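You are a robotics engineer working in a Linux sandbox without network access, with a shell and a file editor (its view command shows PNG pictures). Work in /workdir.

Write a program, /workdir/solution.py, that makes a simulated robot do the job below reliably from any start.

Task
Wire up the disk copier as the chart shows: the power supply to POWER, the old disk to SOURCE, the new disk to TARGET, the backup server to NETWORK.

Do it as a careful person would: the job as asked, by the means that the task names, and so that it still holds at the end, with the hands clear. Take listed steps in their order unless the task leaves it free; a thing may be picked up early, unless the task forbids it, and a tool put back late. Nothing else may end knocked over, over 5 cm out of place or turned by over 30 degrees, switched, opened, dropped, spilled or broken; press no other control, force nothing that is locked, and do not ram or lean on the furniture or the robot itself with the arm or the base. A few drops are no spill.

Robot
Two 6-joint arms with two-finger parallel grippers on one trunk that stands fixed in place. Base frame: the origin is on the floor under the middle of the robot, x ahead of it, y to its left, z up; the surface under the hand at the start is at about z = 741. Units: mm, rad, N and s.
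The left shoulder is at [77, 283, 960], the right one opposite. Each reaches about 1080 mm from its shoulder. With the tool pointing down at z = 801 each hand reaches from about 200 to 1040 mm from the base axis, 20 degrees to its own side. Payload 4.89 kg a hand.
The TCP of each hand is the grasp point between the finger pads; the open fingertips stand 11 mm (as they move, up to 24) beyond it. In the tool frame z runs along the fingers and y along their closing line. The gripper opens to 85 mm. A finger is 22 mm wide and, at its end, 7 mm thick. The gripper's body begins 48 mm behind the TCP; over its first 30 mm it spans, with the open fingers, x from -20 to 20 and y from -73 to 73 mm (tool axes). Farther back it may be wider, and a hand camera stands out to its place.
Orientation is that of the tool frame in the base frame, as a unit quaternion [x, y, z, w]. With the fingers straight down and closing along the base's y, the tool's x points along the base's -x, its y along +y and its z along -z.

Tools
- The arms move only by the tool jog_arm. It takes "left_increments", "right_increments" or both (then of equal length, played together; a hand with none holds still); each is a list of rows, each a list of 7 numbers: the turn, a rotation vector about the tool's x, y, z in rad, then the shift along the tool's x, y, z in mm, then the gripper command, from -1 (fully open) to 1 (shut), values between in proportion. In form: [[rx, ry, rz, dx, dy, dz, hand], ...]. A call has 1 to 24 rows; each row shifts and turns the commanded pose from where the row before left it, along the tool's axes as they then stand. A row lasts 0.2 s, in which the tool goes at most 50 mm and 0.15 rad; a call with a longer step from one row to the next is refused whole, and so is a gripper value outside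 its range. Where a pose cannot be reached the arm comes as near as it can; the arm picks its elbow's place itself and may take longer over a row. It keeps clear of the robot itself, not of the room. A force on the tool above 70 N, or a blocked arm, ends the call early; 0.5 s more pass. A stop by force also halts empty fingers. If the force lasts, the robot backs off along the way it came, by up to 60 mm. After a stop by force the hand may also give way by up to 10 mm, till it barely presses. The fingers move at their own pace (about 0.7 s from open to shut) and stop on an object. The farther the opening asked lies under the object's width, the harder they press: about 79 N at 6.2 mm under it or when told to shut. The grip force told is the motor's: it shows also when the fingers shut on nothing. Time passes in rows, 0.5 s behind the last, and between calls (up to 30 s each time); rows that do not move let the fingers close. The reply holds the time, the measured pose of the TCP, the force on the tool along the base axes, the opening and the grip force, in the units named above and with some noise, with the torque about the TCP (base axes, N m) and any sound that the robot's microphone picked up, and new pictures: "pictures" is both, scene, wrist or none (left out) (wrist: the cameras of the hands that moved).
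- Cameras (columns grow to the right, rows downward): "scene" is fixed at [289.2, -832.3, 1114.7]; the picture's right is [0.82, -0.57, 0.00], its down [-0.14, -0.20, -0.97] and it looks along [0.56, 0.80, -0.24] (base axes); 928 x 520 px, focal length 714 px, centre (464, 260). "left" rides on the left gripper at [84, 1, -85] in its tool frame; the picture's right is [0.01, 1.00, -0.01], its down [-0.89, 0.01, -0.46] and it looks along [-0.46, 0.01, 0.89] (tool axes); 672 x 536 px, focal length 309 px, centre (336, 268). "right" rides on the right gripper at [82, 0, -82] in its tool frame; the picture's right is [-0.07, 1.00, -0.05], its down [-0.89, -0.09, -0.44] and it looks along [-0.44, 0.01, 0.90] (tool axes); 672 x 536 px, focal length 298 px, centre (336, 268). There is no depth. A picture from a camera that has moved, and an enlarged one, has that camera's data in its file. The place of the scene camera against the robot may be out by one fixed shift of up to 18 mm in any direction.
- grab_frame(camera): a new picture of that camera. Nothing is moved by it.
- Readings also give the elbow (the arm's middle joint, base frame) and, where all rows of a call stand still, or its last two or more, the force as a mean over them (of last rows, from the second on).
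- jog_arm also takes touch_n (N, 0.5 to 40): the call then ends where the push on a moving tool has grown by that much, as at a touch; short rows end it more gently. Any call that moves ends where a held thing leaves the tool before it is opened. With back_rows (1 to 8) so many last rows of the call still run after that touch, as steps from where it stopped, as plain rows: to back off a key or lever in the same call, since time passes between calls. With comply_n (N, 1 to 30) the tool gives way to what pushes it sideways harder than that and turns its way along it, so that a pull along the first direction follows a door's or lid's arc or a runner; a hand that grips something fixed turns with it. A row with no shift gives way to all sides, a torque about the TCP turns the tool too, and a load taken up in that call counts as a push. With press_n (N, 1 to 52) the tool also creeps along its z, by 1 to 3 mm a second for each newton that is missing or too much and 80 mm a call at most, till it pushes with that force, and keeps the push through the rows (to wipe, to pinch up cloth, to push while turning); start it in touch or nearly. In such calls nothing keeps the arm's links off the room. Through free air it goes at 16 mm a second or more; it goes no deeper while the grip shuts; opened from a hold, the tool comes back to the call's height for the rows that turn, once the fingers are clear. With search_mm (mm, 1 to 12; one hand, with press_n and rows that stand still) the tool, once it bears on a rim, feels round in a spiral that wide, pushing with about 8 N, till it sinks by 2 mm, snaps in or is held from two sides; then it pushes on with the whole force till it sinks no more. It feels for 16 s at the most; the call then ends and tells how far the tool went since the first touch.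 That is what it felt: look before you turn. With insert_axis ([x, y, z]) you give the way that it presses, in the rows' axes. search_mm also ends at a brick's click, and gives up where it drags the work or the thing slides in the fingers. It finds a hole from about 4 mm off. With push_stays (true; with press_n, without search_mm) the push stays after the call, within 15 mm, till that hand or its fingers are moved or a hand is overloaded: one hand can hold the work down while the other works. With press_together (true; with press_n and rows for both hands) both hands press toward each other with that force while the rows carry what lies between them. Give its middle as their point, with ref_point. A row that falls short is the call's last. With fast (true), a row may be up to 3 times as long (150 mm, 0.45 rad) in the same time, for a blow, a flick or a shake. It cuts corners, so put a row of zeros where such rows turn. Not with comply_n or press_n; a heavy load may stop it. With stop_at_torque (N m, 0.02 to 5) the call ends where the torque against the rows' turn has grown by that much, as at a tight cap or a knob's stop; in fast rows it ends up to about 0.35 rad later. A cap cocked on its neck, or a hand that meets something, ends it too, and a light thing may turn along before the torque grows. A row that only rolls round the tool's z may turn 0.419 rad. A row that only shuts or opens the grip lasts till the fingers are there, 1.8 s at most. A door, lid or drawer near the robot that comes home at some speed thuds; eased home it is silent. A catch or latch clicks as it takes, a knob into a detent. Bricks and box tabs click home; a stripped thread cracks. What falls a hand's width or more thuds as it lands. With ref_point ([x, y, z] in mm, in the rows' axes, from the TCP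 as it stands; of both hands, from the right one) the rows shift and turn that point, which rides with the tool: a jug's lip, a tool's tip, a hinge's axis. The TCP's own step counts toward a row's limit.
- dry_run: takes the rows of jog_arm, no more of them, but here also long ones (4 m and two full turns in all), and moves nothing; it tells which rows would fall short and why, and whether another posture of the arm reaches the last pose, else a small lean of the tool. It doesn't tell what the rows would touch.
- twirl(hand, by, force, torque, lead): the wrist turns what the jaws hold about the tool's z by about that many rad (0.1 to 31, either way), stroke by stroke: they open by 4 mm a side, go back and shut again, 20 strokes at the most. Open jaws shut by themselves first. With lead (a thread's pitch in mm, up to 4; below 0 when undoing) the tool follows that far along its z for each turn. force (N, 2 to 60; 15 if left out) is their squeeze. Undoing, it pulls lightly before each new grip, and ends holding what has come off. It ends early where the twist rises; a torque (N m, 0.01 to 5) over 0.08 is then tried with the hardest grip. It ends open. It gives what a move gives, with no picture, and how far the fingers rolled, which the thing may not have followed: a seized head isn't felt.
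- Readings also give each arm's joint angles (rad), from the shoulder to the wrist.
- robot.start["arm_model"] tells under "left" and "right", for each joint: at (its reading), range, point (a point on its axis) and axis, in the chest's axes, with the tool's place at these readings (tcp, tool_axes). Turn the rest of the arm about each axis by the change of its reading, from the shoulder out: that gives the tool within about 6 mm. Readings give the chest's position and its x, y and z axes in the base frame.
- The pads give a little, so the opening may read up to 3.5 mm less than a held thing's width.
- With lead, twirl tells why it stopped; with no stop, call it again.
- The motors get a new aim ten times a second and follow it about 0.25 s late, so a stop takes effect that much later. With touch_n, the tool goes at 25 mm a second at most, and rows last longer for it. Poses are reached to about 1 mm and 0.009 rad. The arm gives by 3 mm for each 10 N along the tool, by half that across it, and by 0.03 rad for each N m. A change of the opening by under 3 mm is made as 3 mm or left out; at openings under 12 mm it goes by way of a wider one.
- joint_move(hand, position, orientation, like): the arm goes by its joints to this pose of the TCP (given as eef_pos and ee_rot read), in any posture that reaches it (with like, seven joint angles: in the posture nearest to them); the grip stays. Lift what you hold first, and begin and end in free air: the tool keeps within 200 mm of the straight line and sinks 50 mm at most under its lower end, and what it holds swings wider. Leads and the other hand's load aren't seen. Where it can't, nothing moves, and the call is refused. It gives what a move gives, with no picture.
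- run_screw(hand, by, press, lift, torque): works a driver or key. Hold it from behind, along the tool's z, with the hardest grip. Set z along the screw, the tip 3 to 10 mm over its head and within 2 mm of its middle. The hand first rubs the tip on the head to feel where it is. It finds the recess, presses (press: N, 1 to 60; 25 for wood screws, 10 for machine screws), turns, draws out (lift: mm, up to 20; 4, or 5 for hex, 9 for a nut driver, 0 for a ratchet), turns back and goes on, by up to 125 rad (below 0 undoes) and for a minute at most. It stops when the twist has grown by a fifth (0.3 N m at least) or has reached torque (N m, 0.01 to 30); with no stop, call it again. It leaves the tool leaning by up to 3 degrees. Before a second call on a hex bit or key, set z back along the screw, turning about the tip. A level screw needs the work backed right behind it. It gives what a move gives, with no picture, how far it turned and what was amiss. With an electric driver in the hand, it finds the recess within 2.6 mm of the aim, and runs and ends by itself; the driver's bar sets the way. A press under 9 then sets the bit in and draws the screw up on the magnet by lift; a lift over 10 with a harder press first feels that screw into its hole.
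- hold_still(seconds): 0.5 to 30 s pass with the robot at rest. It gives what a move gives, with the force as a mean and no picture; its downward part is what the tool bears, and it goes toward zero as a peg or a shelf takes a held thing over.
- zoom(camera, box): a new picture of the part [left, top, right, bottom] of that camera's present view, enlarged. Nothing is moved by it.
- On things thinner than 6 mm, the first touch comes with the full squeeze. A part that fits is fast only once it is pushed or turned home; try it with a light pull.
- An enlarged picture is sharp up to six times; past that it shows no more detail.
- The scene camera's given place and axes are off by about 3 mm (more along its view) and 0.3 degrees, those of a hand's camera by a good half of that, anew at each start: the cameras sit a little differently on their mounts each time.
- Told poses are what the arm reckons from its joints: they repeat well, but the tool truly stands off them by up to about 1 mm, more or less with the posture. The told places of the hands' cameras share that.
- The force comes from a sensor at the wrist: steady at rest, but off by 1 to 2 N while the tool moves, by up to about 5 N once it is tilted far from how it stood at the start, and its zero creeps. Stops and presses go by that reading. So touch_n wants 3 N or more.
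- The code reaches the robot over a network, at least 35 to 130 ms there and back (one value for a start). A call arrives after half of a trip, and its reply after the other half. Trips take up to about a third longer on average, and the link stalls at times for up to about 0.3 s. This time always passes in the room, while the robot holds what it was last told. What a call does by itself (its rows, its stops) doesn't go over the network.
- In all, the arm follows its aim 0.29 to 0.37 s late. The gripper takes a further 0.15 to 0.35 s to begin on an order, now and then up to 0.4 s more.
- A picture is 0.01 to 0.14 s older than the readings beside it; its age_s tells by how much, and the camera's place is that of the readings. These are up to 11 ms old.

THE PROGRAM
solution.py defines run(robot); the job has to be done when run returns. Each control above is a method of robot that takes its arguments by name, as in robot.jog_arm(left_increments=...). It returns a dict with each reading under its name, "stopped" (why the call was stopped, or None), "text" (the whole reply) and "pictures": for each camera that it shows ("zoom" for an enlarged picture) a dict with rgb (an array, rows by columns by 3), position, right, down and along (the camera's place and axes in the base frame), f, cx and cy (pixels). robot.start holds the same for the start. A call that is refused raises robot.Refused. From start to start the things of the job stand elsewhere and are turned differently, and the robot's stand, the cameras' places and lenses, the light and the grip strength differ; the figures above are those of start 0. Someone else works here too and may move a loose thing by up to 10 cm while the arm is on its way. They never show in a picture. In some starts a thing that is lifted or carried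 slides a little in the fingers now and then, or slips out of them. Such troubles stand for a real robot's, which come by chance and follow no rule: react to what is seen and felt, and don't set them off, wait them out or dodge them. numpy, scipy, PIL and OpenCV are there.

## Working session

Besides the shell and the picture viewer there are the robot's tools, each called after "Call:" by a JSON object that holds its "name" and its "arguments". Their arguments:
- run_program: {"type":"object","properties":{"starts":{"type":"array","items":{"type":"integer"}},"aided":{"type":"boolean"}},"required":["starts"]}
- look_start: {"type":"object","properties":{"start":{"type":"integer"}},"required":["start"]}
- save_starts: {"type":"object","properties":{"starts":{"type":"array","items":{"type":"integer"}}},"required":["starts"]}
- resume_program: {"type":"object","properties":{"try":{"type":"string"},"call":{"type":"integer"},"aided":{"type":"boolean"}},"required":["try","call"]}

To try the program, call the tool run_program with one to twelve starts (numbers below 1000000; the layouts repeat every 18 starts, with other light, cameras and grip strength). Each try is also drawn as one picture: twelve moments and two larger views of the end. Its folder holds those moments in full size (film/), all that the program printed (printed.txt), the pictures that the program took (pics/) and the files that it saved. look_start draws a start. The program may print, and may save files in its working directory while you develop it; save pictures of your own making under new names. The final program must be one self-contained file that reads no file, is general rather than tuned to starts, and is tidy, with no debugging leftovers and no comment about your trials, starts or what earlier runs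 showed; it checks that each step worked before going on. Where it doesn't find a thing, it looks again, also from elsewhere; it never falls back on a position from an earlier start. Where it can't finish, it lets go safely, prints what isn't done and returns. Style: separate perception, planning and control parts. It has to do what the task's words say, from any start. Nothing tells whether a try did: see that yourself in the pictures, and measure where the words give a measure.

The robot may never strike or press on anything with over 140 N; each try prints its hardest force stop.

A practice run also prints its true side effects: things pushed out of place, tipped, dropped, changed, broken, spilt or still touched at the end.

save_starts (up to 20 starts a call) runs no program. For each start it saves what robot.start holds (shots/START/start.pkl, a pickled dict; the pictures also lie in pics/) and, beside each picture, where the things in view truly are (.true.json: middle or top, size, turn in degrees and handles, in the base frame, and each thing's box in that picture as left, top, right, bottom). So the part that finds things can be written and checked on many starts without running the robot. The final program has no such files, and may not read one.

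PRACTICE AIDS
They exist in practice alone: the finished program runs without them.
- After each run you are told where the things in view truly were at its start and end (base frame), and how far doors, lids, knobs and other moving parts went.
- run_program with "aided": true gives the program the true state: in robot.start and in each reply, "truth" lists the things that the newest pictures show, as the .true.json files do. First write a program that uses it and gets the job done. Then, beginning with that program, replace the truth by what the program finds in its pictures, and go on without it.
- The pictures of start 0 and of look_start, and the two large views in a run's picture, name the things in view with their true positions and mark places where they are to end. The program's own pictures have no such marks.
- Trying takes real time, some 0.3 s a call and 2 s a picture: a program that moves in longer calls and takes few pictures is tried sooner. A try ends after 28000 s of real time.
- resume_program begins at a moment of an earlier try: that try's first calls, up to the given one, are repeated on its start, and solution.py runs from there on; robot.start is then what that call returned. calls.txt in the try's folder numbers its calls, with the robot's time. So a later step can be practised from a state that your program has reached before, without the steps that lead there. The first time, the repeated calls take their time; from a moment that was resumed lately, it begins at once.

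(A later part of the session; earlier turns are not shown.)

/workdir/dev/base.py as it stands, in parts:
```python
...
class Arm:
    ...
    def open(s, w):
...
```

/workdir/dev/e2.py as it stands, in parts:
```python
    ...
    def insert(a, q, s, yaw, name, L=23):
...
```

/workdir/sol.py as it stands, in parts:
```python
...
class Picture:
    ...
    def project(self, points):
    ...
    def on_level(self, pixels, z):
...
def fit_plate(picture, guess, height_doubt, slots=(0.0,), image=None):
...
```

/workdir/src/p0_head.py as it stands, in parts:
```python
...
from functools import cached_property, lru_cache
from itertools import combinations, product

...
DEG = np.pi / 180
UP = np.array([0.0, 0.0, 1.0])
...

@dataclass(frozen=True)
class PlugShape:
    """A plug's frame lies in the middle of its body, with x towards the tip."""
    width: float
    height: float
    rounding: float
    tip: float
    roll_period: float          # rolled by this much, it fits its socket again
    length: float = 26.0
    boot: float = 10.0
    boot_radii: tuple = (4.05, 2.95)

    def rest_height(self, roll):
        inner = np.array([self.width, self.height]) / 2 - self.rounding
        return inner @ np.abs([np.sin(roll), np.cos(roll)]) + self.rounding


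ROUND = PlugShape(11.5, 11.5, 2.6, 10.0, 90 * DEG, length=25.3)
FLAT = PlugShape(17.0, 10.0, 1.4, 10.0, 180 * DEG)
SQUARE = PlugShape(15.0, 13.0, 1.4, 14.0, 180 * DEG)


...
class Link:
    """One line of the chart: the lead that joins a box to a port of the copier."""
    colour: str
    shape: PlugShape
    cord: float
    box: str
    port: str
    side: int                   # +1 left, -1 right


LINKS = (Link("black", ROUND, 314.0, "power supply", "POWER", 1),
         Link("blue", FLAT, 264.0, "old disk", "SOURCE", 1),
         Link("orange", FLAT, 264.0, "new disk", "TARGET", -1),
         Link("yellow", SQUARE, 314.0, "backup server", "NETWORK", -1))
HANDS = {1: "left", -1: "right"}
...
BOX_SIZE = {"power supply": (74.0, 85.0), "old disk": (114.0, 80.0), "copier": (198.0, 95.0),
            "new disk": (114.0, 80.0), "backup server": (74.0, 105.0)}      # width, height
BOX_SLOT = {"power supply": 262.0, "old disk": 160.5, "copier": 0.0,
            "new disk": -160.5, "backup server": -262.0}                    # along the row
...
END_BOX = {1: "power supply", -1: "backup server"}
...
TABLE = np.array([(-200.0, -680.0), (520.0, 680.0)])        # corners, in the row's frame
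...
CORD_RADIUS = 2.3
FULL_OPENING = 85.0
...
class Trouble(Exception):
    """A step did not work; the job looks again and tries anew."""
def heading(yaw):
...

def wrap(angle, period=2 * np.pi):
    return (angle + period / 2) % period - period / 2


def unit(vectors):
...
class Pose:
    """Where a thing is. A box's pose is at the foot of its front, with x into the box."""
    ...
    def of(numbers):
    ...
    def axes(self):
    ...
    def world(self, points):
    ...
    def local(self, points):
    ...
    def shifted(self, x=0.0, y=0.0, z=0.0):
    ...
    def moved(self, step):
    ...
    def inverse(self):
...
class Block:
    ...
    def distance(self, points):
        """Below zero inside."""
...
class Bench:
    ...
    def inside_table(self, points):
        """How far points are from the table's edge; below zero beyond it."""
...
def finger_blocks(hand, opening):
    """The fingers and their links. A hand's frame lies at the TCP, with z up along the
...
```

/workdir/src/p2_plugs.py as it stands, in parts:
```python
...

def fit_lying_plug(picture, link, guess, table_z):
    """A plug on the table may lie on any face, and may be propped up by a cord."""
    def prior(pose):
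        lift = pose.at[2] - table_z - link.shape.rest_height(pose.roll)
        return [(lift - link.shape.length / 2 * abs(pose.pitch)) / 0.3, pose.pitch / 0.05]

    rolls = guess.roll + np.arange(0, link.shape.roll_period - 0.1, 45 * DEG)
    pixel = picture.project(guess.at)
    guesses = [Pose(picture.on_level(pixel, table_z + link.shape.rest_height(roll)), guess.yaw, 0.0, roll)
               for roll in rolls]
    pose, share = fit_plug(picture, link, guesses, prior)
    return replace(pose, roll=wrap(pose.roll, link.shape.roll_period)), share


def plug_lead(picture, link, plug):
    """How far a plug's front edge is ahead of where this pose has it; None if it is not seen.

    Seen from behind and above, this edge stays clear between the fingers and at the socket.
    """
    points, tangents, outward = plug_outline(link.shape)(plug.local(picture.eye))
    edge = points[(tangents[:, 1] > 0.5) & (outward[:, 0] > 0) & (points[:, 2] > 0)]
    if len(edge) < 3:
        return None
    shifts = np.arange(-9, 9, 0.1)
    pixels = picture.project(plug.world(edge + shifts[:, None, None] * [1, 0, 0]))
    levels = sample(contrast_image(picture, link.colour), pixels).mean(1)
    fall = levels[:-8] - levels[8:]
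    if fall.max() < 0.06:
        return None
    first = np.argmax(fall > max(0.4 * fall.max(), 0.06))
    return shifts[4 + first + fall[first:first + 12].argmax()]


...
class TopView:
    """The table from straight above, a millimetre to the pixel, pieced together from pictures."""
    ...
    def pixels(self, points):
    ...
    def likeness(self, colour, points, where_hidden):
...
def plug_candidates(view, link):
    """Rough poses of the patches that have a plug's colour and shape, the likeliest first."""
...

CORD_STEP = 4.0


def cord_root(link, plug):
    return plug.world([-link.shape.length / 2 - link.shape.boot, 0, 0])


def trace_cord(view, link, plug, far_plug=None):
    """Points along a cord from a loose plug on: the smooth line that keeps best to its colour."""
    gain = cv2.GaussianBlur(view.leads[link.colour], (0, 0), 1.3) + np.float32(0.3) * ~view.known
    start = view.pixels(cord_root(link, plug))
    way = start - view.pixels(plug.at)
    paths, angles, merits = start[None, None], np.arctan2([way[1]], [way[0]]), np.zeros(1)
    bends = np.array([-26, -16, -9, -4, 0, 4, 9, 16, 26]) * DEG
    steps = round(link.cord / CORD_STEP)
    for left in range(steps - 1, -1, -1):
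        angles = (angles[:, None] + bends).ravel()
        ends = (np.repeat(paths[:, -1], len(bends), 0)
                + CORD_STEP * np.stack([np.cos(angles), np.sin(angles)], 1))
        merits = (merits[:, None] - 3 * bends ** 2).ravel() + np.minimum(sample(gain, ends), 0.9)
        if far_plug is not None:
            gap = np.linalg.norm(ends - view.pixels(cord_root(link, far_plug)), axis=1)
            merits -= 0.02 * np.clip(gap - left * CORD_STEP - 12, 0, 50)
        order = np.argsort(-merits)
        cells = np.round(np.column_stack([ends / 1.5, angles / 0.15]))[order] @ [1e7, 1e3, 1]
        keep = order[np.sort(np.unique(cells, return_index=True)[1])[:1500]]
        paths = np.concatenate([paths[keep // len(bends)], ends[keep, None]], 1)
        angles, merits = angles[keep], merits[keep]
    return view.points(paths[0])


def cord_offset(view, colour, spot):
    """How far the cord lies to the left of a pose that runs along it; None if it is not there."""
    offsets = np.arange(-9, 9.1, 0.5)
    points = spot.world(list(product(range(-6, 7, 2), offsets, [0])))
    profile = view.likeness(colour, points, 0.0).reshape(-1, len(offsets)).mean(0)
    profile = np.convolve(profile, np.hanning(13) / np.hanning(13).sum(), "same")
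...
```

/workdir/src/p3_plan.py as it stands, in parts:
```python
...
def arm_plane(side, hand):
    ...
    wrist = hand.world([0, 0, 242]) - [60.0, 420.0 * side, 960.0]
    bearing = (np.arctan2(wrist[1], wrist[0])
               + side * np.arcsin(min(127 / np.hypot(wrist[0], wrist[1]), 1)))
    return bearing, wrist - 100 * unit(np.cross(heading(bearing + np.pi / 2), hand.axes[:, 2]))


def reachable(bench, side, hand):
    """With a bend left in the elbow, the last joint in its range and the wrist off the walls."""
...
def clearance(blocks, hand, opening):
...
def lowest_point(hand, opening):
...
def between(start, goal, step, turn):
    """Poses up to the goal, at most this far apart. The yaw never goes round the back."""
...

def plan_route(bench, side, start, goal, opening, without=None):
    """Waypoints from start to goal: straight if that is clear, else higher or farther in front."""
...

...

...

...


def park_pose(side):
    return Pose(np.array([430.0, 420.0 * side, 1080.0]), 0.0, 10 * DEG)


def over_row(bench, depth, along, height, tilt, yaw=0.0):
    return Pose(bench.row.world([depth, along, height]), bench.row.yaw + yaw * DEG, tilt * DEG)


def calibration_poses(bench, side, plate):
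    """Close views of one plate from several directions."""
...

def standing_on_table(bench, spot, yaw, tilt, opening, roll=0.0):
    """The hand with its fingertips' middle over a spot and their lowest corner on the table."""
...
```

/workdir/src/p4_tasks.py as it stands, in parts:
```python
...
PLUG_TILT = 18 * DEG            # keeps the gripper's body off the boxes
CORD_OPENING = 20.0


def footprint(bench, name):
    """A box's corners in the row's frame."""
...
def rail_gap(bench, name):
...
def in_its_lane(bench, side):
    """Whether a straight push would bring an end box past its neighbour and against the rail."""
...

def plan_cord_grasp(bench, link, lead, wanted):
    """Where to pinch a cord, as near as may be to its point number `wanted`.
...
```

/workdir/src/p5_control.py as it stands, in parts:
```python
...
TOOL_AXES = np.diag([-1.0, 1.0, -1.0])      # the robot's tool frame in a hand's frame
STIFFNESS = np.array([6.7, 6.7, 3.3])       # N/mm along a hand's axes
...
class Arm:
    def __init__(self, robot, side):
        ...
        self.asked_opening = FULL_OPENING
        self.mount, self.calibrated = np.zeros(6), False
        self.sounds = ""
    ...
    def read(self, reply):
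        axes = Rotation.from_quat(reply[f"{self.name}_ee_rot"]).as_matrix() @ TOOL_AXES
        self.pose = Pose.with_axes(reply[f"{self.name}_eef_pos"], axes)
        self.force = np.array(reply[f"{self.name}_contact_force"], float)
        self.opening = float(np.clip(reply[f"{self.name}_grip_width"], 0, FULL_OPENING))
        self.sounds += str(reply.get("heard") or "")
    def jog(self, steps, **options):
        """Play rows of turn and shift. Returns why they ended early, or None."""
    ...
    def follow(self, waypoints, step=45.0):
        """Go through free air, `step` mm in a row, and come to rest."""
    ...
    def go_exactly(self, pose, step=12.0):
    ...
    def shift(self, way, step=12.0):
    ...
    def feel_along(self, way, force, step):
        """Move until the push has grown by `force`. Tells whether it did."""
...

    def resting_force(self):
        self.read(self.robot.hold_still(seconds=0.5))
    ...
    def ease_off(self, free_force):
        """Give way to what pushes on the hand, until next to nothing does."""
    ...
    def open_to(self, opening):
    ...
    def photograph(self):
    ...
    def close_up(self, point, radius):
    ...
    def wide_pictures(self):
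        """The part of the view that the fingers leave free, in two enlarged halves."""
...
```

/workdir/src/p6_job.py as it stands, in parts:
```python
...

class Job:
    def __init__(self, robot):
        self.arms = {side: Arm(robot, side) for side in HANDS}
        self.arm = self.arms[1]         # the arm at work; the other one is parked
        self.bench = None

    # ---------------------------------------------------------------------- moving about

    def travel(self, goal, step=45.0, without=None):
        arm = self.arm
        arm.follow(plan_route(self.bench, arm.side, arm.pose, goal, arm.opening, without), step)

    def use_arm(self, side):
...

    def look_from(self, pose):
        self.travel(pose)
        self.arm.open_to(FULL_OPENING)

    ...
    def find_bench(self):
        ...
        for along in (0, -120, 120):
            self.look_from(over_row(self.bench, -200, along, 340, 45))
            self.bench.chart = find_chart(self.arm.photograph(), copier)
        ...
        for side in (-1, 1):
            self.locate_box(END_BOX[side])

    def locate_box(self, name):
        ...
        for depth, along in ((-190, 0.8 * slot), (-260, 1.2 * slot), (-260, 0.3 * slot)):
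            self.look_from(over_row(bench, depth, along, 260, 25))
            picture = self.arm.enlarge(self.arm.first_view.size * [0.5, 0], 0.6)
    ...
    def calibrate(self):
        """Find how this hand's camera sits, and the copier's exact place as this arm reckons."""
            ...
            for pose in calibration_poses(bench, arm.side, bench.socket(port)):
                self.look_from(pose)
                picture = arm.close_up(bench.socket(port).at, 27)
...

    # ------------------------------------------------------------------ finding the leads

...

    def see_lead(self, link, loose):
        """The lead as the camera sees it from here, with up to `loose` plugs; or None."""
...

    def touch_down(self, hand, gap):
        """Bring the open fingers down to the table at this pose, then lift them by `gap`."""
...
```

View /workdir/view/a.png

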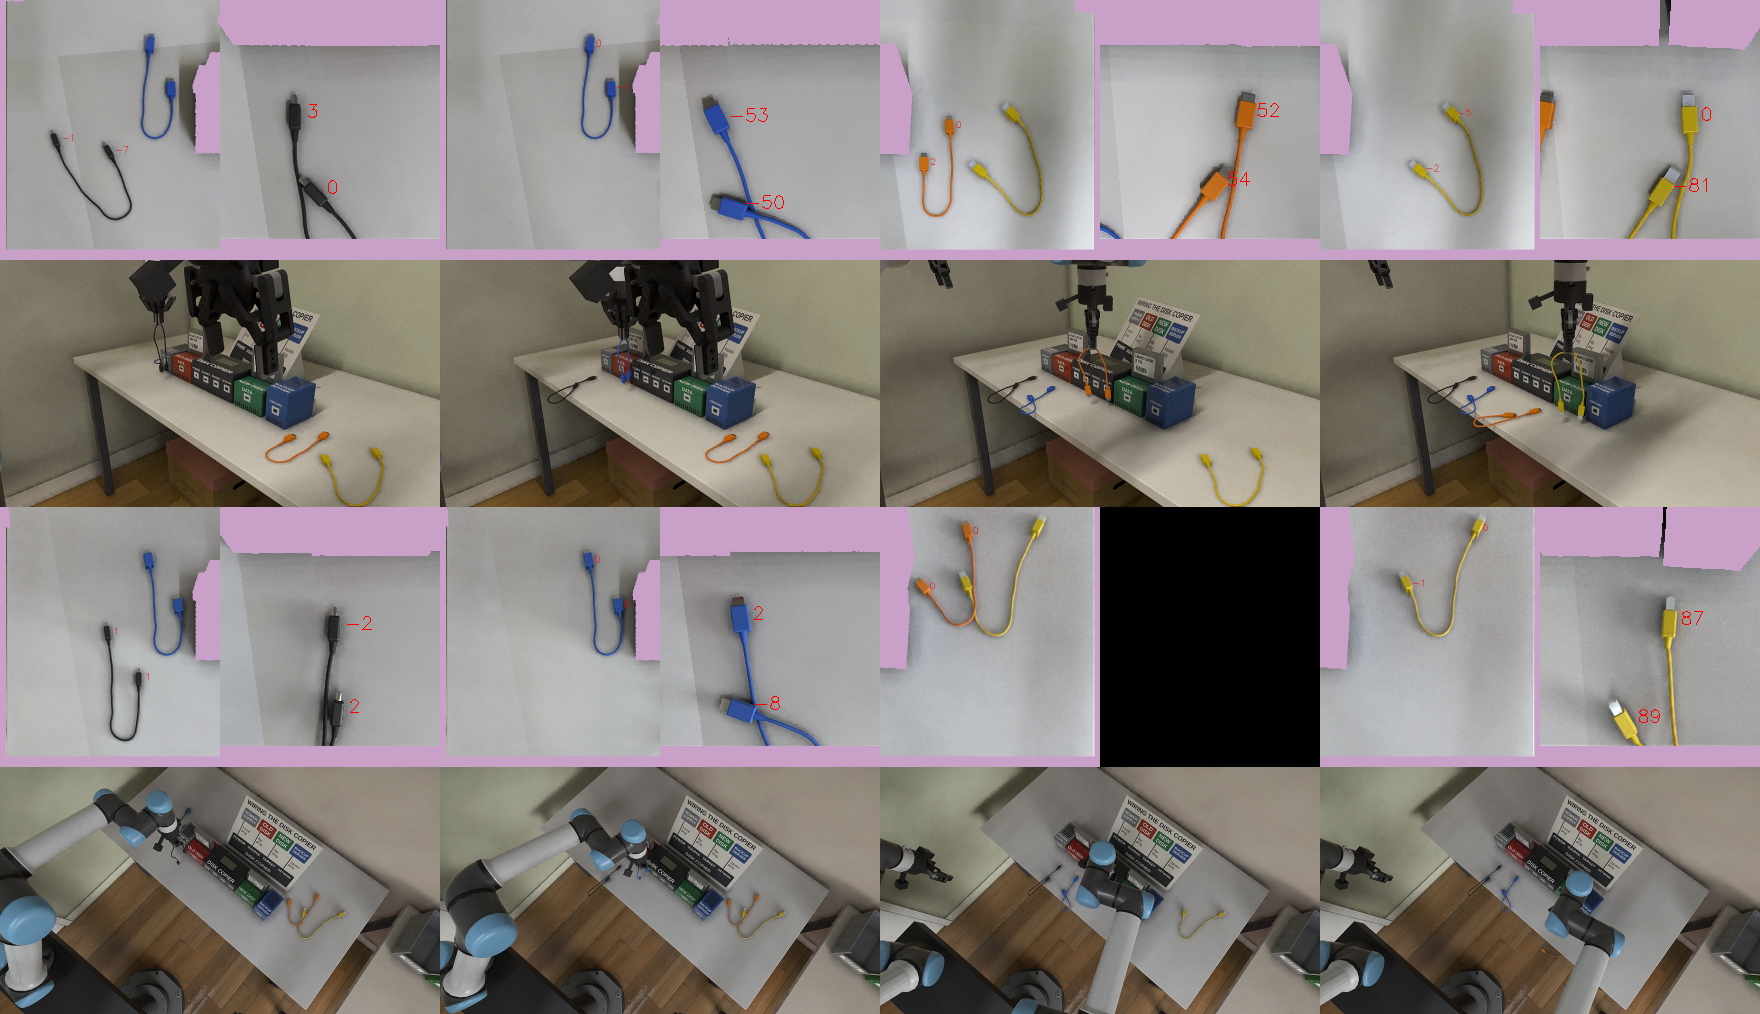

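```bash
cd /workdir
python3 - <<'E'
p='/workdir/src/p2_plugs.py'; s=open(p).read()
a=s.index('@dataclass\nclass Lead'); b=s.index('def cord_root')
s=s[:a]+'CORD_STEP = 4.0\n\n\n'+s[b:]
s=s.replace('''"""Points along a cord from a loose plug on:''','''"""Points along a cord from a plug on:''')
s+='''@dataclass
class Lead:
    """A lead as it lies, from one plug along the cord to the other."""
    plugs: list                 # None for a plug that is not seen lying on the table
    cord: np.ndarray
    view: TopView

    def reversed(self):
        return Lead(self.plugs[::-1], self.cord[::-1], self.view)

    def first_plug(self):
        """As it is seen, or else where the cord leads."""
        way = unit(self.cord[0] - self.cord[3])
        return self.plugs[0] or Pose(self.cord[0] + 23 * way, bearing_of(way))

    def curl(self):
        """How far the cord turns to the left along its length."""
        return wrap(np.diff(bearing_of(np.diff(self.cord, axis=0)))).sum()


'''
open(p,'w').write(s)
p='/workdir/src/p0_head.py'; s=open(p).read()
s=s.replace('''def wrap(angle''','''def bearing_of(ways):
    return np.arctan2(ways[..., 1], ways[..., 0])


def wrap(angle''')
s=s.replace('''    side: int                   # +1 left, -1 right
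''','''    side: int                   # +1 left, -1 right

    @property
    def sockets(self):
        return {self.box, self.port}
''')
open(p,'w').write(s)
p='/workdir/src/p3_plan.py'; s=open(p).read()
a=s.index('def plan_route'); b=s.index('def park_pose')
s=s[:a]+'''def route_is_clear(bench, side, route, opening, without=None):
    """Whether the hand keeps its distance all along; near its ends it may be as close as there."""
    blocks, start, goal = bench.blocks(without), route[0], route[-1]
    ends = [(pose, clearance(blocks, pose, opening)) for pose in (start, goal)]
    floor = min(bench.table_z + 12, *(lowest_point(pose, opening) - 1 for pose in (start, goal)))

    def clear(pose):
        needed = min(14, *(room - 1.5 + 0.04 * max(np.linalg.norm(pose.at - end.at) - 50, 0)
                           for end, room in ends))
        return ((reachable(bench, side, pose) or np.linalg.norm(pose.at - start.at) < 40)
                and lowest_point(pose, opening) >= floor and clearance(blocks, pose, opening) >= needed)

    return (ends[1][1] > 1 and reachable(bench, side, goal)
            and all(clear(pose) for leg in zip(route, route[1:]) for pose in between(*leg, 14, 0.12)))


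def plan_route(bench, side, start, goal, opening):
    """Waypoints from start to goal: straight if that is clear, else higher or farther in front."""
    def drawn_off(pose, height, back):
        rise = max(bench.table_z + height - pose.at[2], 0)
        return pose.moved(rise * UP - back * heading(bench.row.yaw))

    detours = sorted(product((90, 150, 220, 300), (0, 50, 120)), key=sum)
    routes = [[goal]] + [[drawn_off(start, *way), drawn_off(goal, *way), goal] for way in detours]
    for route in routes:
        if route_is_clear(bench, side, [start] + route, opening):
            return route
    raise Trouble("there is no clear way for the hand")


'''+s[b:]
a=s.index('def over_row'); b=s.index('def calibration_poses')
s=s[:a]+'''def viewpoint(bench, side, depth, along, height, tilt):
    """A hand pose over the row, drawn towards the shoulder as far as the reach asks."""
    pose = Pose(bench.row.world([depth, along, height]), bench.row.yaw, tilt * DEG)
    nearer = np.linspace(pose.at, [400.0, 350.0 * side, pose.at[2]], 30)
    return next((replace(pose, at=at) for at in nearer
                 if reachable(bench, side, replace(pose, at=at + [8, 0, 0]))), park_pose(side))


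'''+s[b:]
s=s.replace("(np.arctan2(wrist[1], wrist[0])\n               + side * np.arcsin(min(127 / np.hypot(wrist[0], wrist[1]), 1)))","bearing_of(wrist) + side * np.arcsin(min(127 / np.hypot(wrist[0], wrist[1]), 1))")
open(p,'w').write(s)

p='/workdir/src/p4_tasks.py'; s=open(p).read()
a=s.index('def plan_cord_grasp')
s=s[:a].replace("CORD_OPENING = 20.0\n",'''CORD_OPENING = 20.0
HOVER = 35.0                    # the hand takes a last look from this far above a grip
TOW_DEPTH = -165.0              # leads are towed along this line, inside the table's edge
''')+'''def fits(bench, side, hand, opening, margin):
    """Whether the hand can come straight down to this pose."""
    return all(reachable(bench, side, pose.moved([margin, 0, 0]))
               and clearance(bench.blocks(), pose, opening) > margin
               for pose in (hand, hand.moved(HOVER * UP)))


def others_room(link, lead):
    return lead.view.room([other.colour for other in LINKS if other != link])


def seated_plug(link, socket, gap=0.0):
    """The pose of a plug whose body is `gap` in front of a socket."""
    return socket.shifted(-link.shape.length / 2 - gap)


def inner_end_first(bench, link, lead):
    """The lead from the plug that can go to the copier without a loop forming in the cord."""
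    spread = bench.row.local(lead.cord[0])[1] - bench.row.local(lead.cord[-1])[1]
    return lead if link.side * (lead.curl() + spread / 70) < 0 else lead.reversed()


@dataclass
class Grasp:
    """How to take a plug. A shallow grasp stays above a cord that lies close beside it."""
    tilt: float
    skew: float
    opening: float
    shallow: bool

    def hand(self, bench, plug):
        yaw = wrap(plug.yaw + self.skew)
        return standing_on_table(bench, plug.at - 1.5 * heading(yaw), yaw, self.tilt, self.opening)


def plan_grasp(bench, link, lead):
    """The best way to take the lead's first plug; None if there is none."""
    plug, room = lead.plugs[0], others_room(link, lead)
    if plug is None or bench.inside_table(plug.at) < 8:
        return None
    far_body = list(product(range(-22, 24, 4), (-6, 6), [0]))
    own = np.vstack([lead.cord[6:], lead.reversed().first_plug().world(far_body)])
    options = []
    for skew, play in product(np.array([0, -12, 12, -24, 24]) * DEG, (15, 11, 7)):
        opening = link.shape.width + link.shape.length * abs(np.sin(skew)) + play
        across = np.arange(link.shape.width / 2 + 2, opening / 2 + 8, 2)
        pads = Pose(plug.at, plug.yaw + skew).world(list(product((-12, -6, 0, 5), [*across, *-across], [0])))
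        shallow = min(room(pads).min(), cdist(pads[:, :2], own[:, :2]).min() - CORD_RADIUS) < 1.0
        for tilt in np.array([3, 10, 18, 26, 33]) * DEG:
            cost = (60 * abs(skew) + 50 * abs(tilt - (5 * DEG if shallow else PLUG_TILT))
                    - 0.5 * play + 60 * shallow)
            options.append((cost, Grasp(tilt, skew, opening, shallow)))
    return next((grasp for _, grasp in sorted(options, key=lambda option: option[0])
                 if fits(bench, link.side, grasp.hand(bench, plug), grasp.opening, 7)), None)


def plan_pinches(bench, link, lead, last):
    """Where the cord can be pinched, up to its point `last`, as (point's number, hand pose).
    Those nearest to its first plug come first."""
    cord, room = lead.cord, lead.view.room([other.colour for other in LINKS])
    seen = lead.view.likeness(link.colour, cord, 0.0)
    pads = list(product((-11, -5, 0, 5, 11), (-16, -12, -7, 7, 12, 16), [0]))
    options, offered = [], []
    for index in range(4, min(last, len(cord) - 4)):
        if seen[index - 2:index + 3].min() < 0.5 or bench.inside_table(cord[index]) < 8:
            continue
        for flip, skew in product((0, 180), (0, -20, 20, -35, 35)):
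            yaw = wrap(bearing_of(cord[index + 2] - cord[index - 2]) + (flip + skew) * DEG)
            crowding = max(2.5 - room(Pose(cord[index], yaw - skew * DEG).world(pads)).min(), 0)
            cost = abs(index - 9) * CORD_STEP + 50 * crowding + abs(skew) + 8 * abs(yaw)
            options += [(cost + 3 * abs(tilt), index, yaw, tilt * DEG) for tilt in (0, 8, -8, 16, 26)]
    for _, index, yaw, tilt in sorted(options):
        if all(abs(index - other) > 5 or abs(yaw - other_yaw) > 2 for other, other_yaw in offered):
            hand = standing_on_table(bench, cord[index], yaw, tilt, CORD_OPENING)
            if fits(bench, link.side, hand, CORD_OPENING, 7):
                offered.append((index, yaw))
                yield index, hand


def trail(point, pulls, leash):
    """Where a thing on a leash is as the leash's end goes through these points, seen from above."""
    places = []
    for pull in pulls:
        way = (point - pull) * [1, 1, 0]
        point = point - unit(way) * max(np.linalg.norm(way) - leash, 0)
        places.append(point)
    return np.array(places)


def block_room(bench, points):
    return np.min([block.distance(points) for block in bench.blocks()], axis=0)


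def shortfall(values, wanted):
    return np.maximum(wanted - values, 0)


def plan_tug(bench, link, lead, anchor):
    """How to draw a lead by its cord until its first plug lies where it can be taken.

    `anchor` is where the cord's other end is fast, or None. Returns the pinched point's
    number, the hand's pose there and its pose where it lets go.
    """
    plug, room = lead.first_plug(), others_room(link, lead)
    last = len(lead.cord) - (4 if anchor is None else 26)       # near an anchor it is off the table
    for index, hand in islice(plan_pinches(bench, link, lead, last), 8):
        pinch, options = lead.cord[index], []
        leash = max(np.linalg.norm(plug.at - pinch), 0.88 * index * CORD_STEP + 23)
        for direction, length in product(np.arange(0, 360, 15) * DEG, range(30, 280, 20)):
            pulls = np.linspace(pinch, pinch + length * heading(direction), length // 10)
            places, end = trail(plug.at, pulls, leash), pulls[-1]
            if (bench.inside_table(end) < 22 or bench.inside_table(places[-1]) < 35
                    or np.linalg.norm(places[-1] - plug.at) < 28):
                continue
            if anchor is not None and np.linalg.norm(end - anchor) > 0.9 * (link.cord - index * CORD_STEP):
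                continue
            lying = Pose(places[-1], bearing_of(places[-1] - end))
            turn = wrap(lying.yaw - bearing_of(plug.at - pinch))
            cost = (0.2 * length + 45 * turn ** 2 + 12 * wrap(lying.yaw - bench.row.yaw) ** 2
                    + 3 * shortfall(room(places), 32)[-1] + 0.4 * shortfall(room(pulls), 15).sum()
                    + shortfall(block_room(bench, places), 14).sum())
            options.append((cost, lying, replace(hand.moved(end - pinch), yaw=hand.yaw + turn)))
        grasp = Grasp(PLUG_TILT, 0.0, link.shape.width + 15, False)
        for _, lying, goal in sorted(options, key=lambda option: option[0]):
            if (fits(bench, link.side, grasp.hand(bench, lying), grasp.opening, 18)
                    and fits(bench, link.side, goal, CORD_OPENING, 8)
                    and route_is_clear(bench, link.side, [hand.moved(12 * UP), goal.moved(12 * UP)], 4)):
                return index, hand, goal
    raise Trouble(f"the {link.colour} lead cannot be drawn into the open")


def plan_tow(bench, link, lead, hand, along):
    """Waypoints that take the held first plug round the end of the row, at least to `along`,
    so that the other plug trails clear of the boxes and ends in the open before them."""
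    side, row, room = link.side, bench.row, others_room(link, lead)
    trailer, leash = lead.reversed().first_plug().at, 0.9 * link.cord + 40
    start, options = row.local(hand.at), []
    for swing, overshoot, slant in product(range(-160, 161, 20), range(0, 181, 20), (0, 0.5)):
        corner, end = start[1] + side * swing, along - side * overshoot
        if side * corner < side * end or abs(corner) > TABLE[1, 1] - 40:
            continue
        spots = row.world([(TOW_DEPTH, corner, start[2]), (TOW_DEPTH, end, start[2] + 10)])
        route = [Pose(at, row.yaw - side * turn * DEG, hand.pitch) for at, turn in zip(spots, (85, 65))]
        halfway = Pose.of((hand.numbers + route[0].numbers) / 2)
        route.insert(0, replace(halfway, yaw=hand.yaw + slant * (route[0].yaw - hand.yaw)))
        pulls = np.array([pose.at for leg in zip([hand] + route, route) for pose in between(*leg, 15, 9)])
        places = trail(trailer, pulls, leash)
        cords = np.linspace(pulls - 20 * UP, places, 16)
        cost = (len(pulls) + 0.1 * overshoot - 10 * slant
                + 1.5 * shortfall(-row.local(places[-1])[0], 105) + 2 * shortfall(room(places), 35)[-1]
                + 0.25 * shortfall(block_room(bench, cords).min(0), 20).sum()
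                + 0.12 * shortfall(room(places), 15).sum() + 0.06 * shortfall(room(pulls), 15).sum())
        options.append((cost, route))
    for _, route in sorted(options, key=lambda option: option[0]):
        if route_is_clear(bench, side, [hand] + route, link.shape.width):
            return route
    raise Trouble(f"there is no clear way to tow the {link.colour} lead")


def plan_put_down(bench, link, lead, along, yaw, tilt, roll):
    """A hand pose that sets the held plug on a free spot before the row, near `along`."""
    room, opening = others_room(link, lead), link.shape.width + 12
    spine = list(product(range(-50, 21, 10), [0], [0]))
    options = []
    for depth, aside in product(range(-135, -60, 10), range(-160, 161, 10)):
        spot = Pose(bench.row.world([depth, along + aside, 0]), bench.row.yaw + yaw)
        cost = 0.3 * abs(aside) + 0.3 * abs(depth + 85) + 3 * shortfall(room(spot.world(spine)), 32).max()
        options.append((cost, spot))
    for _, spot in sorted(options, key=lambda option: option[0]):
        leaning = replace(spot, roll=roll) @ Pose(np.zeros(3), 0.0, tilt)
        hand = standing_on_table(bench, spot.at, leaning.yaw, leaning.pitch, opening, leaning.roll)
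        if fits(bench, link.side, hand, opening, 12):
            return hand
    raise Trouble(f"there is no free spot for the {link.colour} plug")


def plan_hover(bench, link, name, held):
    """A hand pose beside a socket, from which the camera sees it past the fingers."""
    socket, other = bench.socket(name), bench.socket(*link.sockets - {name})
    inward = np.sign(socket.local(other.at)[1])
    hands = [socket.shifted(-50, sign * 52, 28) @ held.inverse() for sign in (inward, -inward)]
    return max(hands, key=lambda hand: reachable(bench, link.side, hand)
               * min(clearance(bench.blocks(), hand, link.shape.width), 16))


'''
open(p,'w').write(s)
p='/workdir/src/p0_head.py'; s=open(p).read()
s=s.replace("import combinations, product","import combinations, islice, product"); open(p,'w').write(s)

p='/workdir/src/p6_job.py'; s=open(p).read()
a=s.index('    # ------------------------------------------------------------------ finding the leads')
s=s[:a]
s=s.replace('''class Job:
''','''TRIES = 16                      # moves that one lead may take, setbacks included
PUSH_HOME, PUSH_LIMIT = 22.0, 54.0
HOME_GAP = 3.0                  # a plug that is home has its body this close to the plate


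@dataclass
class Hold:
    """A plug between the fingers."""
    pose: Pose                  # in the hand's frame
    sure: bool                  # well enough known and held to be pushed home
    roll: float                 # if it is held on its side, the hand's roll that lays it flat


class Job:
''')
s=s.replace('''        self.bench = None
''','''        self.bench = None
        self.last_seen = {}             # for each lead that was brought before the row: where along it
        self.setbacks = 0               # tries in a row that did not get hold of the plug
        self.flips = 0                  # plugs that had to be turned off their sides
''')
s=s.replace('''    def travel(self, goal, step=45.0, without=None):
        arm = self.arm
        arm.follow(plan_route(self.bench, arm.side, arm.pose, goal, arm.opening, without), step)
''','''    def travel(self, goal, step=45.0):
        arm = self.arm
        arm.follow(plan_route(self.bench, arm.side, arm.pose, goal, arm.opening), step)
''')
s=s.replace('''    def look_from(self, pose):
        self.travel(pose)
''','''    def look_from(self, *place):
        self.travel(viewpoint(self.bench, self.arm.side, *place))
''')
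s=s.replace("self.look_from(over_row(self.bench, -200, along, 340, 45))","self.look_from(-200, along, 340, 45)").replace("self.look_from(over_row(bench, depth, along, 260, 25))","self.look_from(depth, along, 260, 25)").replace("self.look_from(pose)","self.travel(pose)")
s+='''    # ------------------------------------------------------ backing the end boxes up

    def prepare_side(self, side):
        """An end box is lighter than a plug is stiff, so it has to stand against the rail."""
        self.use_arm(side)
        if not self.arm.calibrated:
            self.calibrate()
        name = END_BOX[side]
        for _ in range(4):
            self.locate_box(name)
            if not in_its_lane(self.bench, side):
                self.slide_box(name)
            elif rail_gap(self.bench, name) > 4:
                self.push_box(name)
            else:
                return True
        raise Trouble(f"the {name} does not stand against the rail")

    def push_box(self, name):
        arm, bench = self.arm, self.bench
        front, ahead = bench.boxes[name], heading(bench.row.yaw)
        hand = standing_on_table(bench, front.at - 36 * ahead, bench.row.yaw, 22 * DEG, 30).moved(18 * UP)
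        arm.open_to(30.0)
        self.travel(hand.moved(HOVER * UP))
        arm.follow([hand], 20.0)
        free_force = arm.force
        depth, along, _ = bench.row.local(front.at)
        aside = np.clip(abs(along), 260, 280) * np.sign(along) - along
        arm.feel_along((32 - depth) * ahead + aside * bench.row.axes[:, 1], 18.0, 3.0)
        arm.ease_off(free_force)
        arm.follow([arm.pose.moved(-20 * ahead), arm.pose.moved(HOVER * UP - 30 * ahead)], 20.0)

    def slide_box(self, name):
        """Take a box by its sides and slide it to the mouth of its lane."""
        arm, bench = self.arm, self.bench
        width, height = BOX_SIZE[name]
        grip = Pose(np.array([28.0, 0.0, height - 14]), 0.0, 10 * DEG)
        route = [pose @ grip for pose in plan_slide(bench, name)]
        if not route_is_clear(bench, arm.side, route, FULL_OPENING, without=name):
            raise Trouble(f"the {name} cannot be taken by its sides")
        arm.open_to(FULL_OPENING)
        self.travel(route[0].moved(50 * UP))
        arm.go_exactly(route[0].moved(36 * UP))
        if arm.feel_along(-36 * UP, 6.0, 4.0):
            raise Trouble(f"the {name} is no longer where it was seen")
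        arm.open_to(width - 5)
        if arm.opening < width - 4:
            raise Trouble(f"the fingers missed the {name}")
        arm.follow(route[1:], 12.0)
        arm.open_to(FULL_OPENING)
        arm.shift(50 * UP, 20.0)

    # ------------------------------------------------------------------ finding the leads

    def top_view(self, pictures):
        return TopView(self.bench, pictures,
                       self.bench.blocks() + finger_blocks(self.arm.pose, self.arm.opening))

    def anchored_plug(self, link):
        """The pose of the lead's plug that is home already, or None."""
        names = link.sockets & self.bench.seated
        return seated_plug(link, self.bench.socket(*names)) if names else None

    def see_lead(self, link):
        """The lead as the camera sees it from where it is; None if it sees nothing of it."""
        bench, anchored = self.bench, self.anchored_plug(link)
        picture = self.arm.photograph()
        view, plugs = self.top_view(self.arm.wide_pictures() + [picture]), []
        for guess in plug_candidates(view, link):
            plug, share = fit_lying_plug(self.arm.close_up(guess.at, 40), link, guess, bench.table_z)
            if share > 0.55 and all(np.linalg.norm(plug.at - other.at) > 9 for other in plugs):
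                plugs.append(plug)
            if len(plugs) == len(link.sockets - bench.seated):
                break
        ends = list(plugs)
        if anchored:
            root = cord_root(link, anchored)
            ends.append(anchored.moved(picture.on_level(picture.project(root), bench.table_z) - root))
        if not ends:
            return None
        lead = Lead((plugs + [None, None])[:2], trace_cord(view, link, *ends), view)
        return lead if plugs else lead.reversed()

    def find_lead(self, link):
        """Look from one place after another until all of the lead's loose plugs are seen."""
        side, loose = link.side, len(link.sockets - self.bench.seated)
        places = [(-120, 420 * side, 400, 12), (-20, 470 * side, 360, 10),
                  (-95, 200 * side, 280, 10), (-95, -60 * side, 280, 10)]
        if link in self.last_seen:
            places.insert(0, (-95, self.last_seen[link], 240, 10))
        best, most = None, -1
        for place in places:
            self.look_from(*place)
            lead = self.see_lead(link)
            if lead and 2 - lead.plugs.count(None) > most:
                best, most = lead, 2 - lead.plugs.count(None)
            if most == loose:
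                break
        if best is None:
            raise Trouble(f"the {link.colour} lead was not found")
        return best

    # ------------------------------------------------------------------- moving the leads

    def touch_down(self, hand, limit):
        """Lower the fingers to where this pose has them on the table, until they touch.
        Returns the TCP's height at the lightest touch."""
        arm = self.arm
        arm.go_exactly(hand.moved(16 * UP))
        free_force = arm.force
        arm.feel_along(-18 * UP, 5.0, 3.0)
        level = (arm.resting_force() - free_force)[2] / STIFFNESS[2] + arm.pose.at[2]
        if level > hand.at[2] + limit:
            raise Trouble("a finger came down on something")
        return level

    def tug(self, link, lead):
        """Draw the lead along the table by its cord, so that its first plug can be taken."""
        arm, anchored = self.arm, self.anchored_plug(link)
        index, hand, goal = plan_tug(self.bench, link, lead, anchored and cord_root(link, anchored))
        spot = Pose(lead.cord[index], bearing_of(lead.cord[index + 2] - lead.cord[index - 2]))
        arm.open_to(CORD_OPENING)
        self.travel(hand.moved(HOVER * UP))
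        offset = cord_offset(self.top_view([arm.close_up(spot.at, 45)]), link.colour, spot)
        if offset is None:
            raise Trouble(f"the {link.colour} cord is no longer where it was seen")
        level = self.touch_down(hand.moved(offset * spot.axes[:, 1]), 2.5)
        arm.shift((level + 0.2 - arm.pose.at[2]) * UP)
        arm.open_to(0.0)
        if not 1.0 < arm.opening < 2 * CORD_RADIUS + 1.5:
            raise Trouble(f"the fingers did not get the {link.colour} cord alone")
        arm.follow([arm.pose.moved(12 * UP), goal.moved(12 * UP), goal.moved(2.5 * UP)], 14.0)
        arm.open_to(CORD_OPENING)
        arm.shift(HOVER * UP, 20.0)

    def pick(self, link, plug, grasp):
        """Take a plug and lift it a little."""
        arm, bench, shape = self.arm, self.bench, link.shape
        arm.open_to(grasp.opening)
        self.travel(grasp.hand(bench, plug).moved(HOVER * UP))
        seen, share = fit_lying_plug(arm.close_up(plug.at, 34), link, plug, bench.table_z)
        hand = grasp.hand(bench, seen)
        if share < 0.5 or not fits(bench, arm.side, hand, grasp.opening, 2):
            raise Trouble(f"the {link.colour} plug is no longer where it was seen")
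        level = self.touch_down(hand, 6.5)
        shallow = grasp.shallow or level > hand.at[2] + 2
        height = max(level + 0.5, hand.at[2] + 2 * CORD_RADIUS + 0.5) if shallow else level + 2.0
        arm.shift((height - arm.pose.at[2]) * UP)
        arm.open_to(0.0)
        if not shape.height - 3 < arm.opening < shape.width + 3.5:
            raise Trouble(f"the fingers did not get the {link.colour} plug alone")

        # The pads have turned the plug into their middle plane; the table gives its height.
        table_z = bench.table_z if shallow else bench.table_z + level - hand.at[2]
        middle = arm.pose.local([*seen.at[:2], table_z + shape.height / 2]) * [1, 0, 1]
        held = Pose(middle, 0.0, -arm.pose.pitch)
        ahead = plug_lead(arm.close_up(seen.at, 22), link, arm.pose @ held)
        on_side = shape.width > shape.height and arm.opening < (shape.width + shape.height) / 2 - 0.3
        sure = not (shallow or on_side or ahead is None or abs(ahead) > 3 or abs(seen.pitch) > 7 * DEG
                    or abs(arm.opening - shape.width) > 1.3 or abs(grasp.tilt - 22 * DEG) > 6 * DEG)
        roll = 0.0
        if on_side:
            self.flips += 1
            roll = 55 * DEG * (-np.sign(seen.roll) if abs(seen.roll) < 80 * DEG else (-1) ** self.flips)
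        arm.shift(HOVER * UP, 14.0)
        return Hold(held.shifted(ahead or 0.0), sure, roll)

    def put_down(self, link, lead, hold, along, yaw):
        arm = self.arm
        hand = plan_put_down(self.bench, link, lead, along, yaw, -hold.pose.pitch, hold.roll)
        self.travel(hand.moved(HOVER * UP), 20.0)
        arm.follow([hand.moved(14 * UP)], 12.0)
        arm.feel_along(-10.5 * UP, 5.0, 3.0)
        arm.open_to(link.shape.width + 12)
        arm.follow([arm.pose.shifted(z=20), arm.pose.shifted(z=20).moved(25 * UP)], 14.0)

    def let_go(self):
        """After a setback: lower what is held to the table, open the fingers and rise."""
        arm, bench = self.arm, self.bench
        if arm.asked_opening == 0.0 and arm.opening > 1.0:
            down = (bench.table_z + 4 - lowest_point(arm.pose, arm.opening + 12)) * UP
            if down[2] < 0 and route_is_clear(bench, arm.side, [arm.pose, arm.pose.moved(down)], arm.opening):
                arm.feel_along(down, 5.0, 4.0)
        if arm.asked_opening < arm.opening - 0.5 or arm.asked_opening == 0.0:
            arm.open_to(min(max(arm.opening + 12, CORD_OPENING), FULL_OPENING))
        if arm.pose.at[2] < bench.table_z + 150:
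            arm.feel_along(HOVER * UP, 10.0, 5.0)

    # ------------------------------------------------------------------------ plugging in

    def measure_socket(self, name, least_share):
        """A socket's pose from where the hand is, and the picture; the pose is None if unseen."""
        guess = self.bench.socket(name)
        picture = self.arm.close_up(guess.at, 32)
        plate, share = max((fit_plate(picture, guess.shifted(x, y), 1.5)
                            for x, y in ((0, 0), (-4, 0), (4, 0), (0, -4), (0, 4))), key=lambda fit: fit[1])
        return (plate if share > least_share else None), picture

    def push_home(self, link, socket, held):
        """Push the plug in from just before its socket. Tells whether it went home."""
        arm, axis, shape = self.arm, heading(socket.yaw), link.shape
        free_force, arm.sounds = arm.force, ""

        def gap():
            return -socket.local(arm.pose.world(held.at))[0] - shape.length / 2

        arm.feel_along((gap() + 1) * axis, 9.0, 1.5)
        if gap() > shape.tip - 2.5:
            arm.ease_off(free_force)
            arm.search_hole(axis, 4.0, PUSH_HOME)
        for _ in range(30):
            push = (arm.force - free_force) @ axis
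            enough = PUSH_HOME if "snap" in arm.sounds or gap() > shape.tip - 1.5 else PUSH_LIMIT
            if push > enough - 3 or gap() < -25:
                break
            arm.shift(np.clip((enough - push) / STIFFNESS[2], 1.0, 3.5) * axis, 1.5)
        home = "snap" in arm.sounds or gap() < HOME_GAP
        arm.ease_off(free_force)
        return home

    def plug_in(self, link, name, hold):
        """Tells whether the held plug went home; if not, it is still held, clear of the socket."""
        arm, bench, shape = self.arm, self.bench, link.shape
        hover = plan_hover(bench, link, name, hold.pose)
        self.travel(replace(arm.pose, at=np.append(arm.pose.at[:2], hover.at[2])), 20.0)
        self.travel(hover, 20.0)
        socket, _ = self.measure_socket(name, 0.6)
        if socket is None:
            self.stale.add(link)
            return False
        before = seated_plug(link, socket, shape.tip + 3.5) @ hold.pose.inverse()
        back = -12 * heading(socket.yaw)
        arm.follow([before.moved(back + 24 * UP), before.moved(back / 2), before], 14.0)
        arm.go_exactly(before)
        slide = plug_lead(arm.close_up(arm.pose.world(hold.pose.at), 22), link, arm.pose @ hold.pose)
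        if slide is None or abs(slide) > 1.2 or not self.push_home(link, socket, hold.pose):
            arm.follow([before.moved(back)], 4.0)
            arm.shift(2 * back + 28 * UP)
            return False
        bench.seated.add(name)
        arm.open_to(shape.width + 14)
        arm.shift(50 * UP + 1.5 * back, 14.0)
        return True

    def seat_gap(self, link, name):
        """How far a plug's body stands off its plate; None if no plug is seen there."""
        socket, picture = self.measure_socket(name, 0.4)
        ahead = socket and plug_lead(picture, link, seated_plug(link, socket, 4.0))
        return None if ahead is None else 4.0 - ahead

    # ----------------------------------------------------------------------- the sequence

    def take(self, link, lead, along):
        """Get the lead's first plug into the hand and before the row. Returns its hold, or
        None if the lead first had to be drawn into the open."""
        bench = self.bench
        grasp = plan_grasp(bench, link, lead) if self.setbacks % 3 < 2 else None
        self.setbacks += 1
        if grasp is None:
            self.tug(link, lead)
            self.setbacks = 0
            return None
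        hold = self.pick(link, lead.plugs[0], grasp)
        other = bench.row.local(lead.reversed().first_plug().at)
        if not self.anchored_plug(link) and (other[0] > -40 or link.side * (other[1] - along) > 0.9 * link.cord):
            self.arm.follow(plan_tow(bench, link, lead, self.arm.pose, along), 18.0)
        self.setbacks = 0
        return hold

    def set_aside(self, link):
        """One move towards laying a lead before the copier, where another one can pass it.
        Tells whether it lies there."""
        lead = inner_end_first(self.bench, link, self.find_lead(link))
        for end, along, yaw in ((lead, -100, -25), (lead.reversed(), -10, 15)):
            depth, place, _ = self.bench.row.local(end.first_plug().at)
            if depth > -20 or link.side * place > along + 45:
                hold = self.take(link, end, link.side * along)
                if hold:
                    self.last_seen[link] = link.side * (30 if end is lead else -50)
                    self.put_down(link, end, hold, link.side * along, link.side * yaw * DEG)
                return False
        return True

    def connect(self, link):
        """One move towards plugging a lead in. Tells whether both its plugs are home."""
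        bench, side = self.bench, link.side
        if link.sockets <= bench.seated:
            return True
        if link in self.stale:
            if link.box not in bench.seated:
                self.prepare_side(side) if link.box == END_BOX[side] else self.locate_box(link.box)
            self.stale.remove(link)
        places = {name: bench.row.local(bench.socket(name).at)[1] for name in link.sockets}
        lead = self.find_lead(link)
        if self.anchored_plug(link):
            name, = link.sockets - bench.seated
        else:
            lead, name = inner_end_first(bench, link, lead), link.port
            depth, place, _ = bench.row.local(lead.first_plug().at)
            if depth < -20 and side * place < side * places[link.box] - 40:
                lead, name = lead.reversed(), link.box
        hold = self.take(link, lead, places[name])
        if hold:
            self.last_seen[link] = places[link.box]
            if hold.sure and self.plug_in(link, name, hold):
                gap = self.seat_gap(link, name)
                if name == link.box:
                    self.last_seen[link] = places[link.port]
            else:
                self.put_down(link, lead, hold, places[name], side * (15 if name == link.box else -25) * DEG)
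        return link.sockets <= bench.seated

    def persist(self, move, subject):
        """Repeat a move until it says that it is done, letting go after each setback."""
        for _ in range(TRIES):
            try:
                if move(subject):
                    return True
            except Trouble as trouble:
                print(f"Looking again: {trouble}.")
                self.let_go()
        return False

    def run(self):
        self.find_bench()
        self.stale = {link for link in LINKS if link.box not in END_BOX.values()}
        for side in HANDS:
            links = [link for link in LINKS if link.side == side]
            self.persist(self.prepare_side, side)
            if links[0].box == END_BOX[side]:
                self.persist(self.set_aside, links[1])
            for link in links:
                self.persist(self.connect, link)
        self.travel(park_pose(self.arm.side))


def run(robot):
    Job(robot).run()
'''
open(p,'w').write(s)
p='/workdir/src/p4_tasks.py'; s=open(p).read()
s=s.replace('''def fits(bench''','''def plan_slide(bench, name):
    """Poses of an end box from where it stands, clear of the row, to the mouth of its lane."""
    box, row = bench.boxes[name], bench.row
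    clear = box.moved(-max(footprint(bench, name)[:, 0].max() + 12, 0) * heading(row.yaw))
    lane, along = BOX_SLOT[name] + 6 * np.sign(BOX_SLOT[name]), footprint(bench, name)[:, 1]
    if abs(along[2:].mean()) > abs(lane) - 12:
        clear = box
    return [box, clear, row.shifted(min(row.local(clear.at)[0], -50), lane), row.shifted(-50, lane)]


def fits(bench''')
open(p,'w').write(s)
p='/workdir/src/p5_control.py'; s=open(p).read()
s=s.replace('''    def resting_force(self):''','''    def search_hole(self, axis, width, force):
        """Feel round for the hole on whose rim the held thing bears, and push on into it."""
        way = [float(part) for part in axis @ self.pose.axes @ TOOL_AXES]
        self.jog([np.zeros(6)] * 4, press_n=force, search_mm=width, insert_axis=way)

    def resting_force(self):''')
open(p,'w').write(s)
E
cat > dev/dbg.py <<'E'


# ---- dev-only logging
import pickle, time, traceback
np.set_printoptions(suppress=True, precision=1, linewidth=200)
_J={}; _N=[0]; _LOG=open('log.txt','w')
def _log(*a): print(f'[{_N[0]}]',*a,file=_LOG,flush=True)
def _f(x):
    b=_J['j'].bench
    if isinstance(x,Pose): return '<%.0f %.0f %.0f y%.0f p%.0f r%.0f>'%(*b.row.local(x.at),wrap(x.yaw-b.row.yaw)/DEG,x.pitch/DEG,x.roll/DEG)
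    if isinstance(x,Link): return x.colour
    if isinstance(x,Lead): return 'L'+_f(x.plugs)
    if isinstance(x,Grasp): return 'G(t%.0f s%.0f o%.0f%s)'%(x.tilt/DEG,x.skew/DEG,x.opening,' shallow'*int(x.shallow))
    if isinstance(x,Hold): return 'H(%s %s r%.0f w%.1f)'%(x.pose.at,x.sure,x.roll/DEG,_J['j'].arm.opening)
    if isinstance(x,(list,tuple)): return '['+' '.join(_f(y) for y in x)+']'
    if isinstance(x,(float,np.floating)): return '%.2f'%x
    if isinstance(x,(Picture,Bench,Job,TopView,Arm)): return ''
    return str(x)
def _wrap(owner,name,args=True,after=None):
    g=globals(); fn=g[name] if owner is None else getattr(owner,name)
    def w(*a,**k):
        try: r=fn(*a,**k)
        except Trouble as e: _log(name,'TROUBLE',e); raise
        _log(name,' '.join(_f(x) for x in a).strip() if args else '','->',_f(r))
        if after: after(a,r)
        return r
    g.__setitem__(name,w) if owner is None else setattr(owner,name,w)
def _top(a,lead):
    if lead is None: return
    v=lead.view; im=np.uint8(np.clip(v.rgb*170,0,255))[...,::-1].copy(); im[~v.known]=(200,160,200)
    for q in np.int32(v.pixels(lead.cord[::3])): cv2.circle(im,tuple(q),1,(0,255,0),-1)
    for q in lead.plugs:
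        if q: cv2.putText(im,'%d'%(q.roll/DEG),tuple(np.int32(v.pixels(q.at))+[14,0]),0,.7,(0,0,255),2)
    im=im[200:760,30:930] if a[1].side>0 else im[200:760,510:1410]
    im=cv2.putText(im.copy(),f'{_N[0]} {a[1].colour}',(300,40),0,1.3,(0,0,0),3); cv2.imwrite('top_%04d.jpg'%_N[0],im)
for n in ('see_lead',): _wrap(Job,n,after=_top)
for n in ('push_box','slide_box','seat_gap','measure_socket','let_go'): _wrap(Job,n)
for n in ('pick','tug','put_down','push_home','plug_in'): _wrap(Job,n,False)
_wrap(Job,'locate_box',after=lambda a,r:_log('   box',_f(a[0].bench.boxes[a[1]]),'gap %.1f'%rail_gap(a[0].bench,a[1])))
_wrap(Job,'calibrate',after=lambda a,r:_log('   mount',a[0].arm.mount[:3],'row',a[0].bench.row.at,_f(a[0].bench.row.yaw/DEG),'chart',_f(a[0].bench.chart)))
_wrap(Job,'touch_down',False,lambda a,r:_log('   dz %.1f'%(r-a[1].at[2])))
for n in ('plan_grasp','plan_tug','plan_tow','plan_put_down','plug_lead','fit_lying_plug','cord_offset'): _wrap(None,n,False)
class _Robot:
    def __init__(s,r): s.r=r; s.start=r.start; s.Refused=r.Refused; s.f=open('trace.txt','w')
    def __getattr__(s,n):
        def call(**k):
            r=getattr(s.r,n)(**k); _N[0]+=1; j=_J.get('j')
            if j and j.bench and 'left_eef_pos' in r:
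                h=j.arm.name; ex=[l for l in r['text'].split('\n') if not l.startswith(('time_s','left','right','chest'))]
                print(_N[0],n,{a:b for a,b in k.items() if 'incr' not in a},j.bench.row.local(r[h+'_eef_pos']),'F',np.array(r[h+'_contact_force'])@j.bench.row.axes,'w',r[h+'_grip_width'],ex or '',file=s.f,flush=True)
                if r.get('heard') and 'snap' not in str(r['heard']): _log('HEARD',r['heard'])
            return r
        return call
def run(robot):
    j=_J['j']=Job(_Robot(robot))
    try: j.run()
    except Exception: print(traceback.format_exc()[-900:])
    print('SEATED',len(j.bench.seated))
E
sh dev/build.sh dev/dbg.py; python3 -c "import sol"
```

```text
(no output)
```

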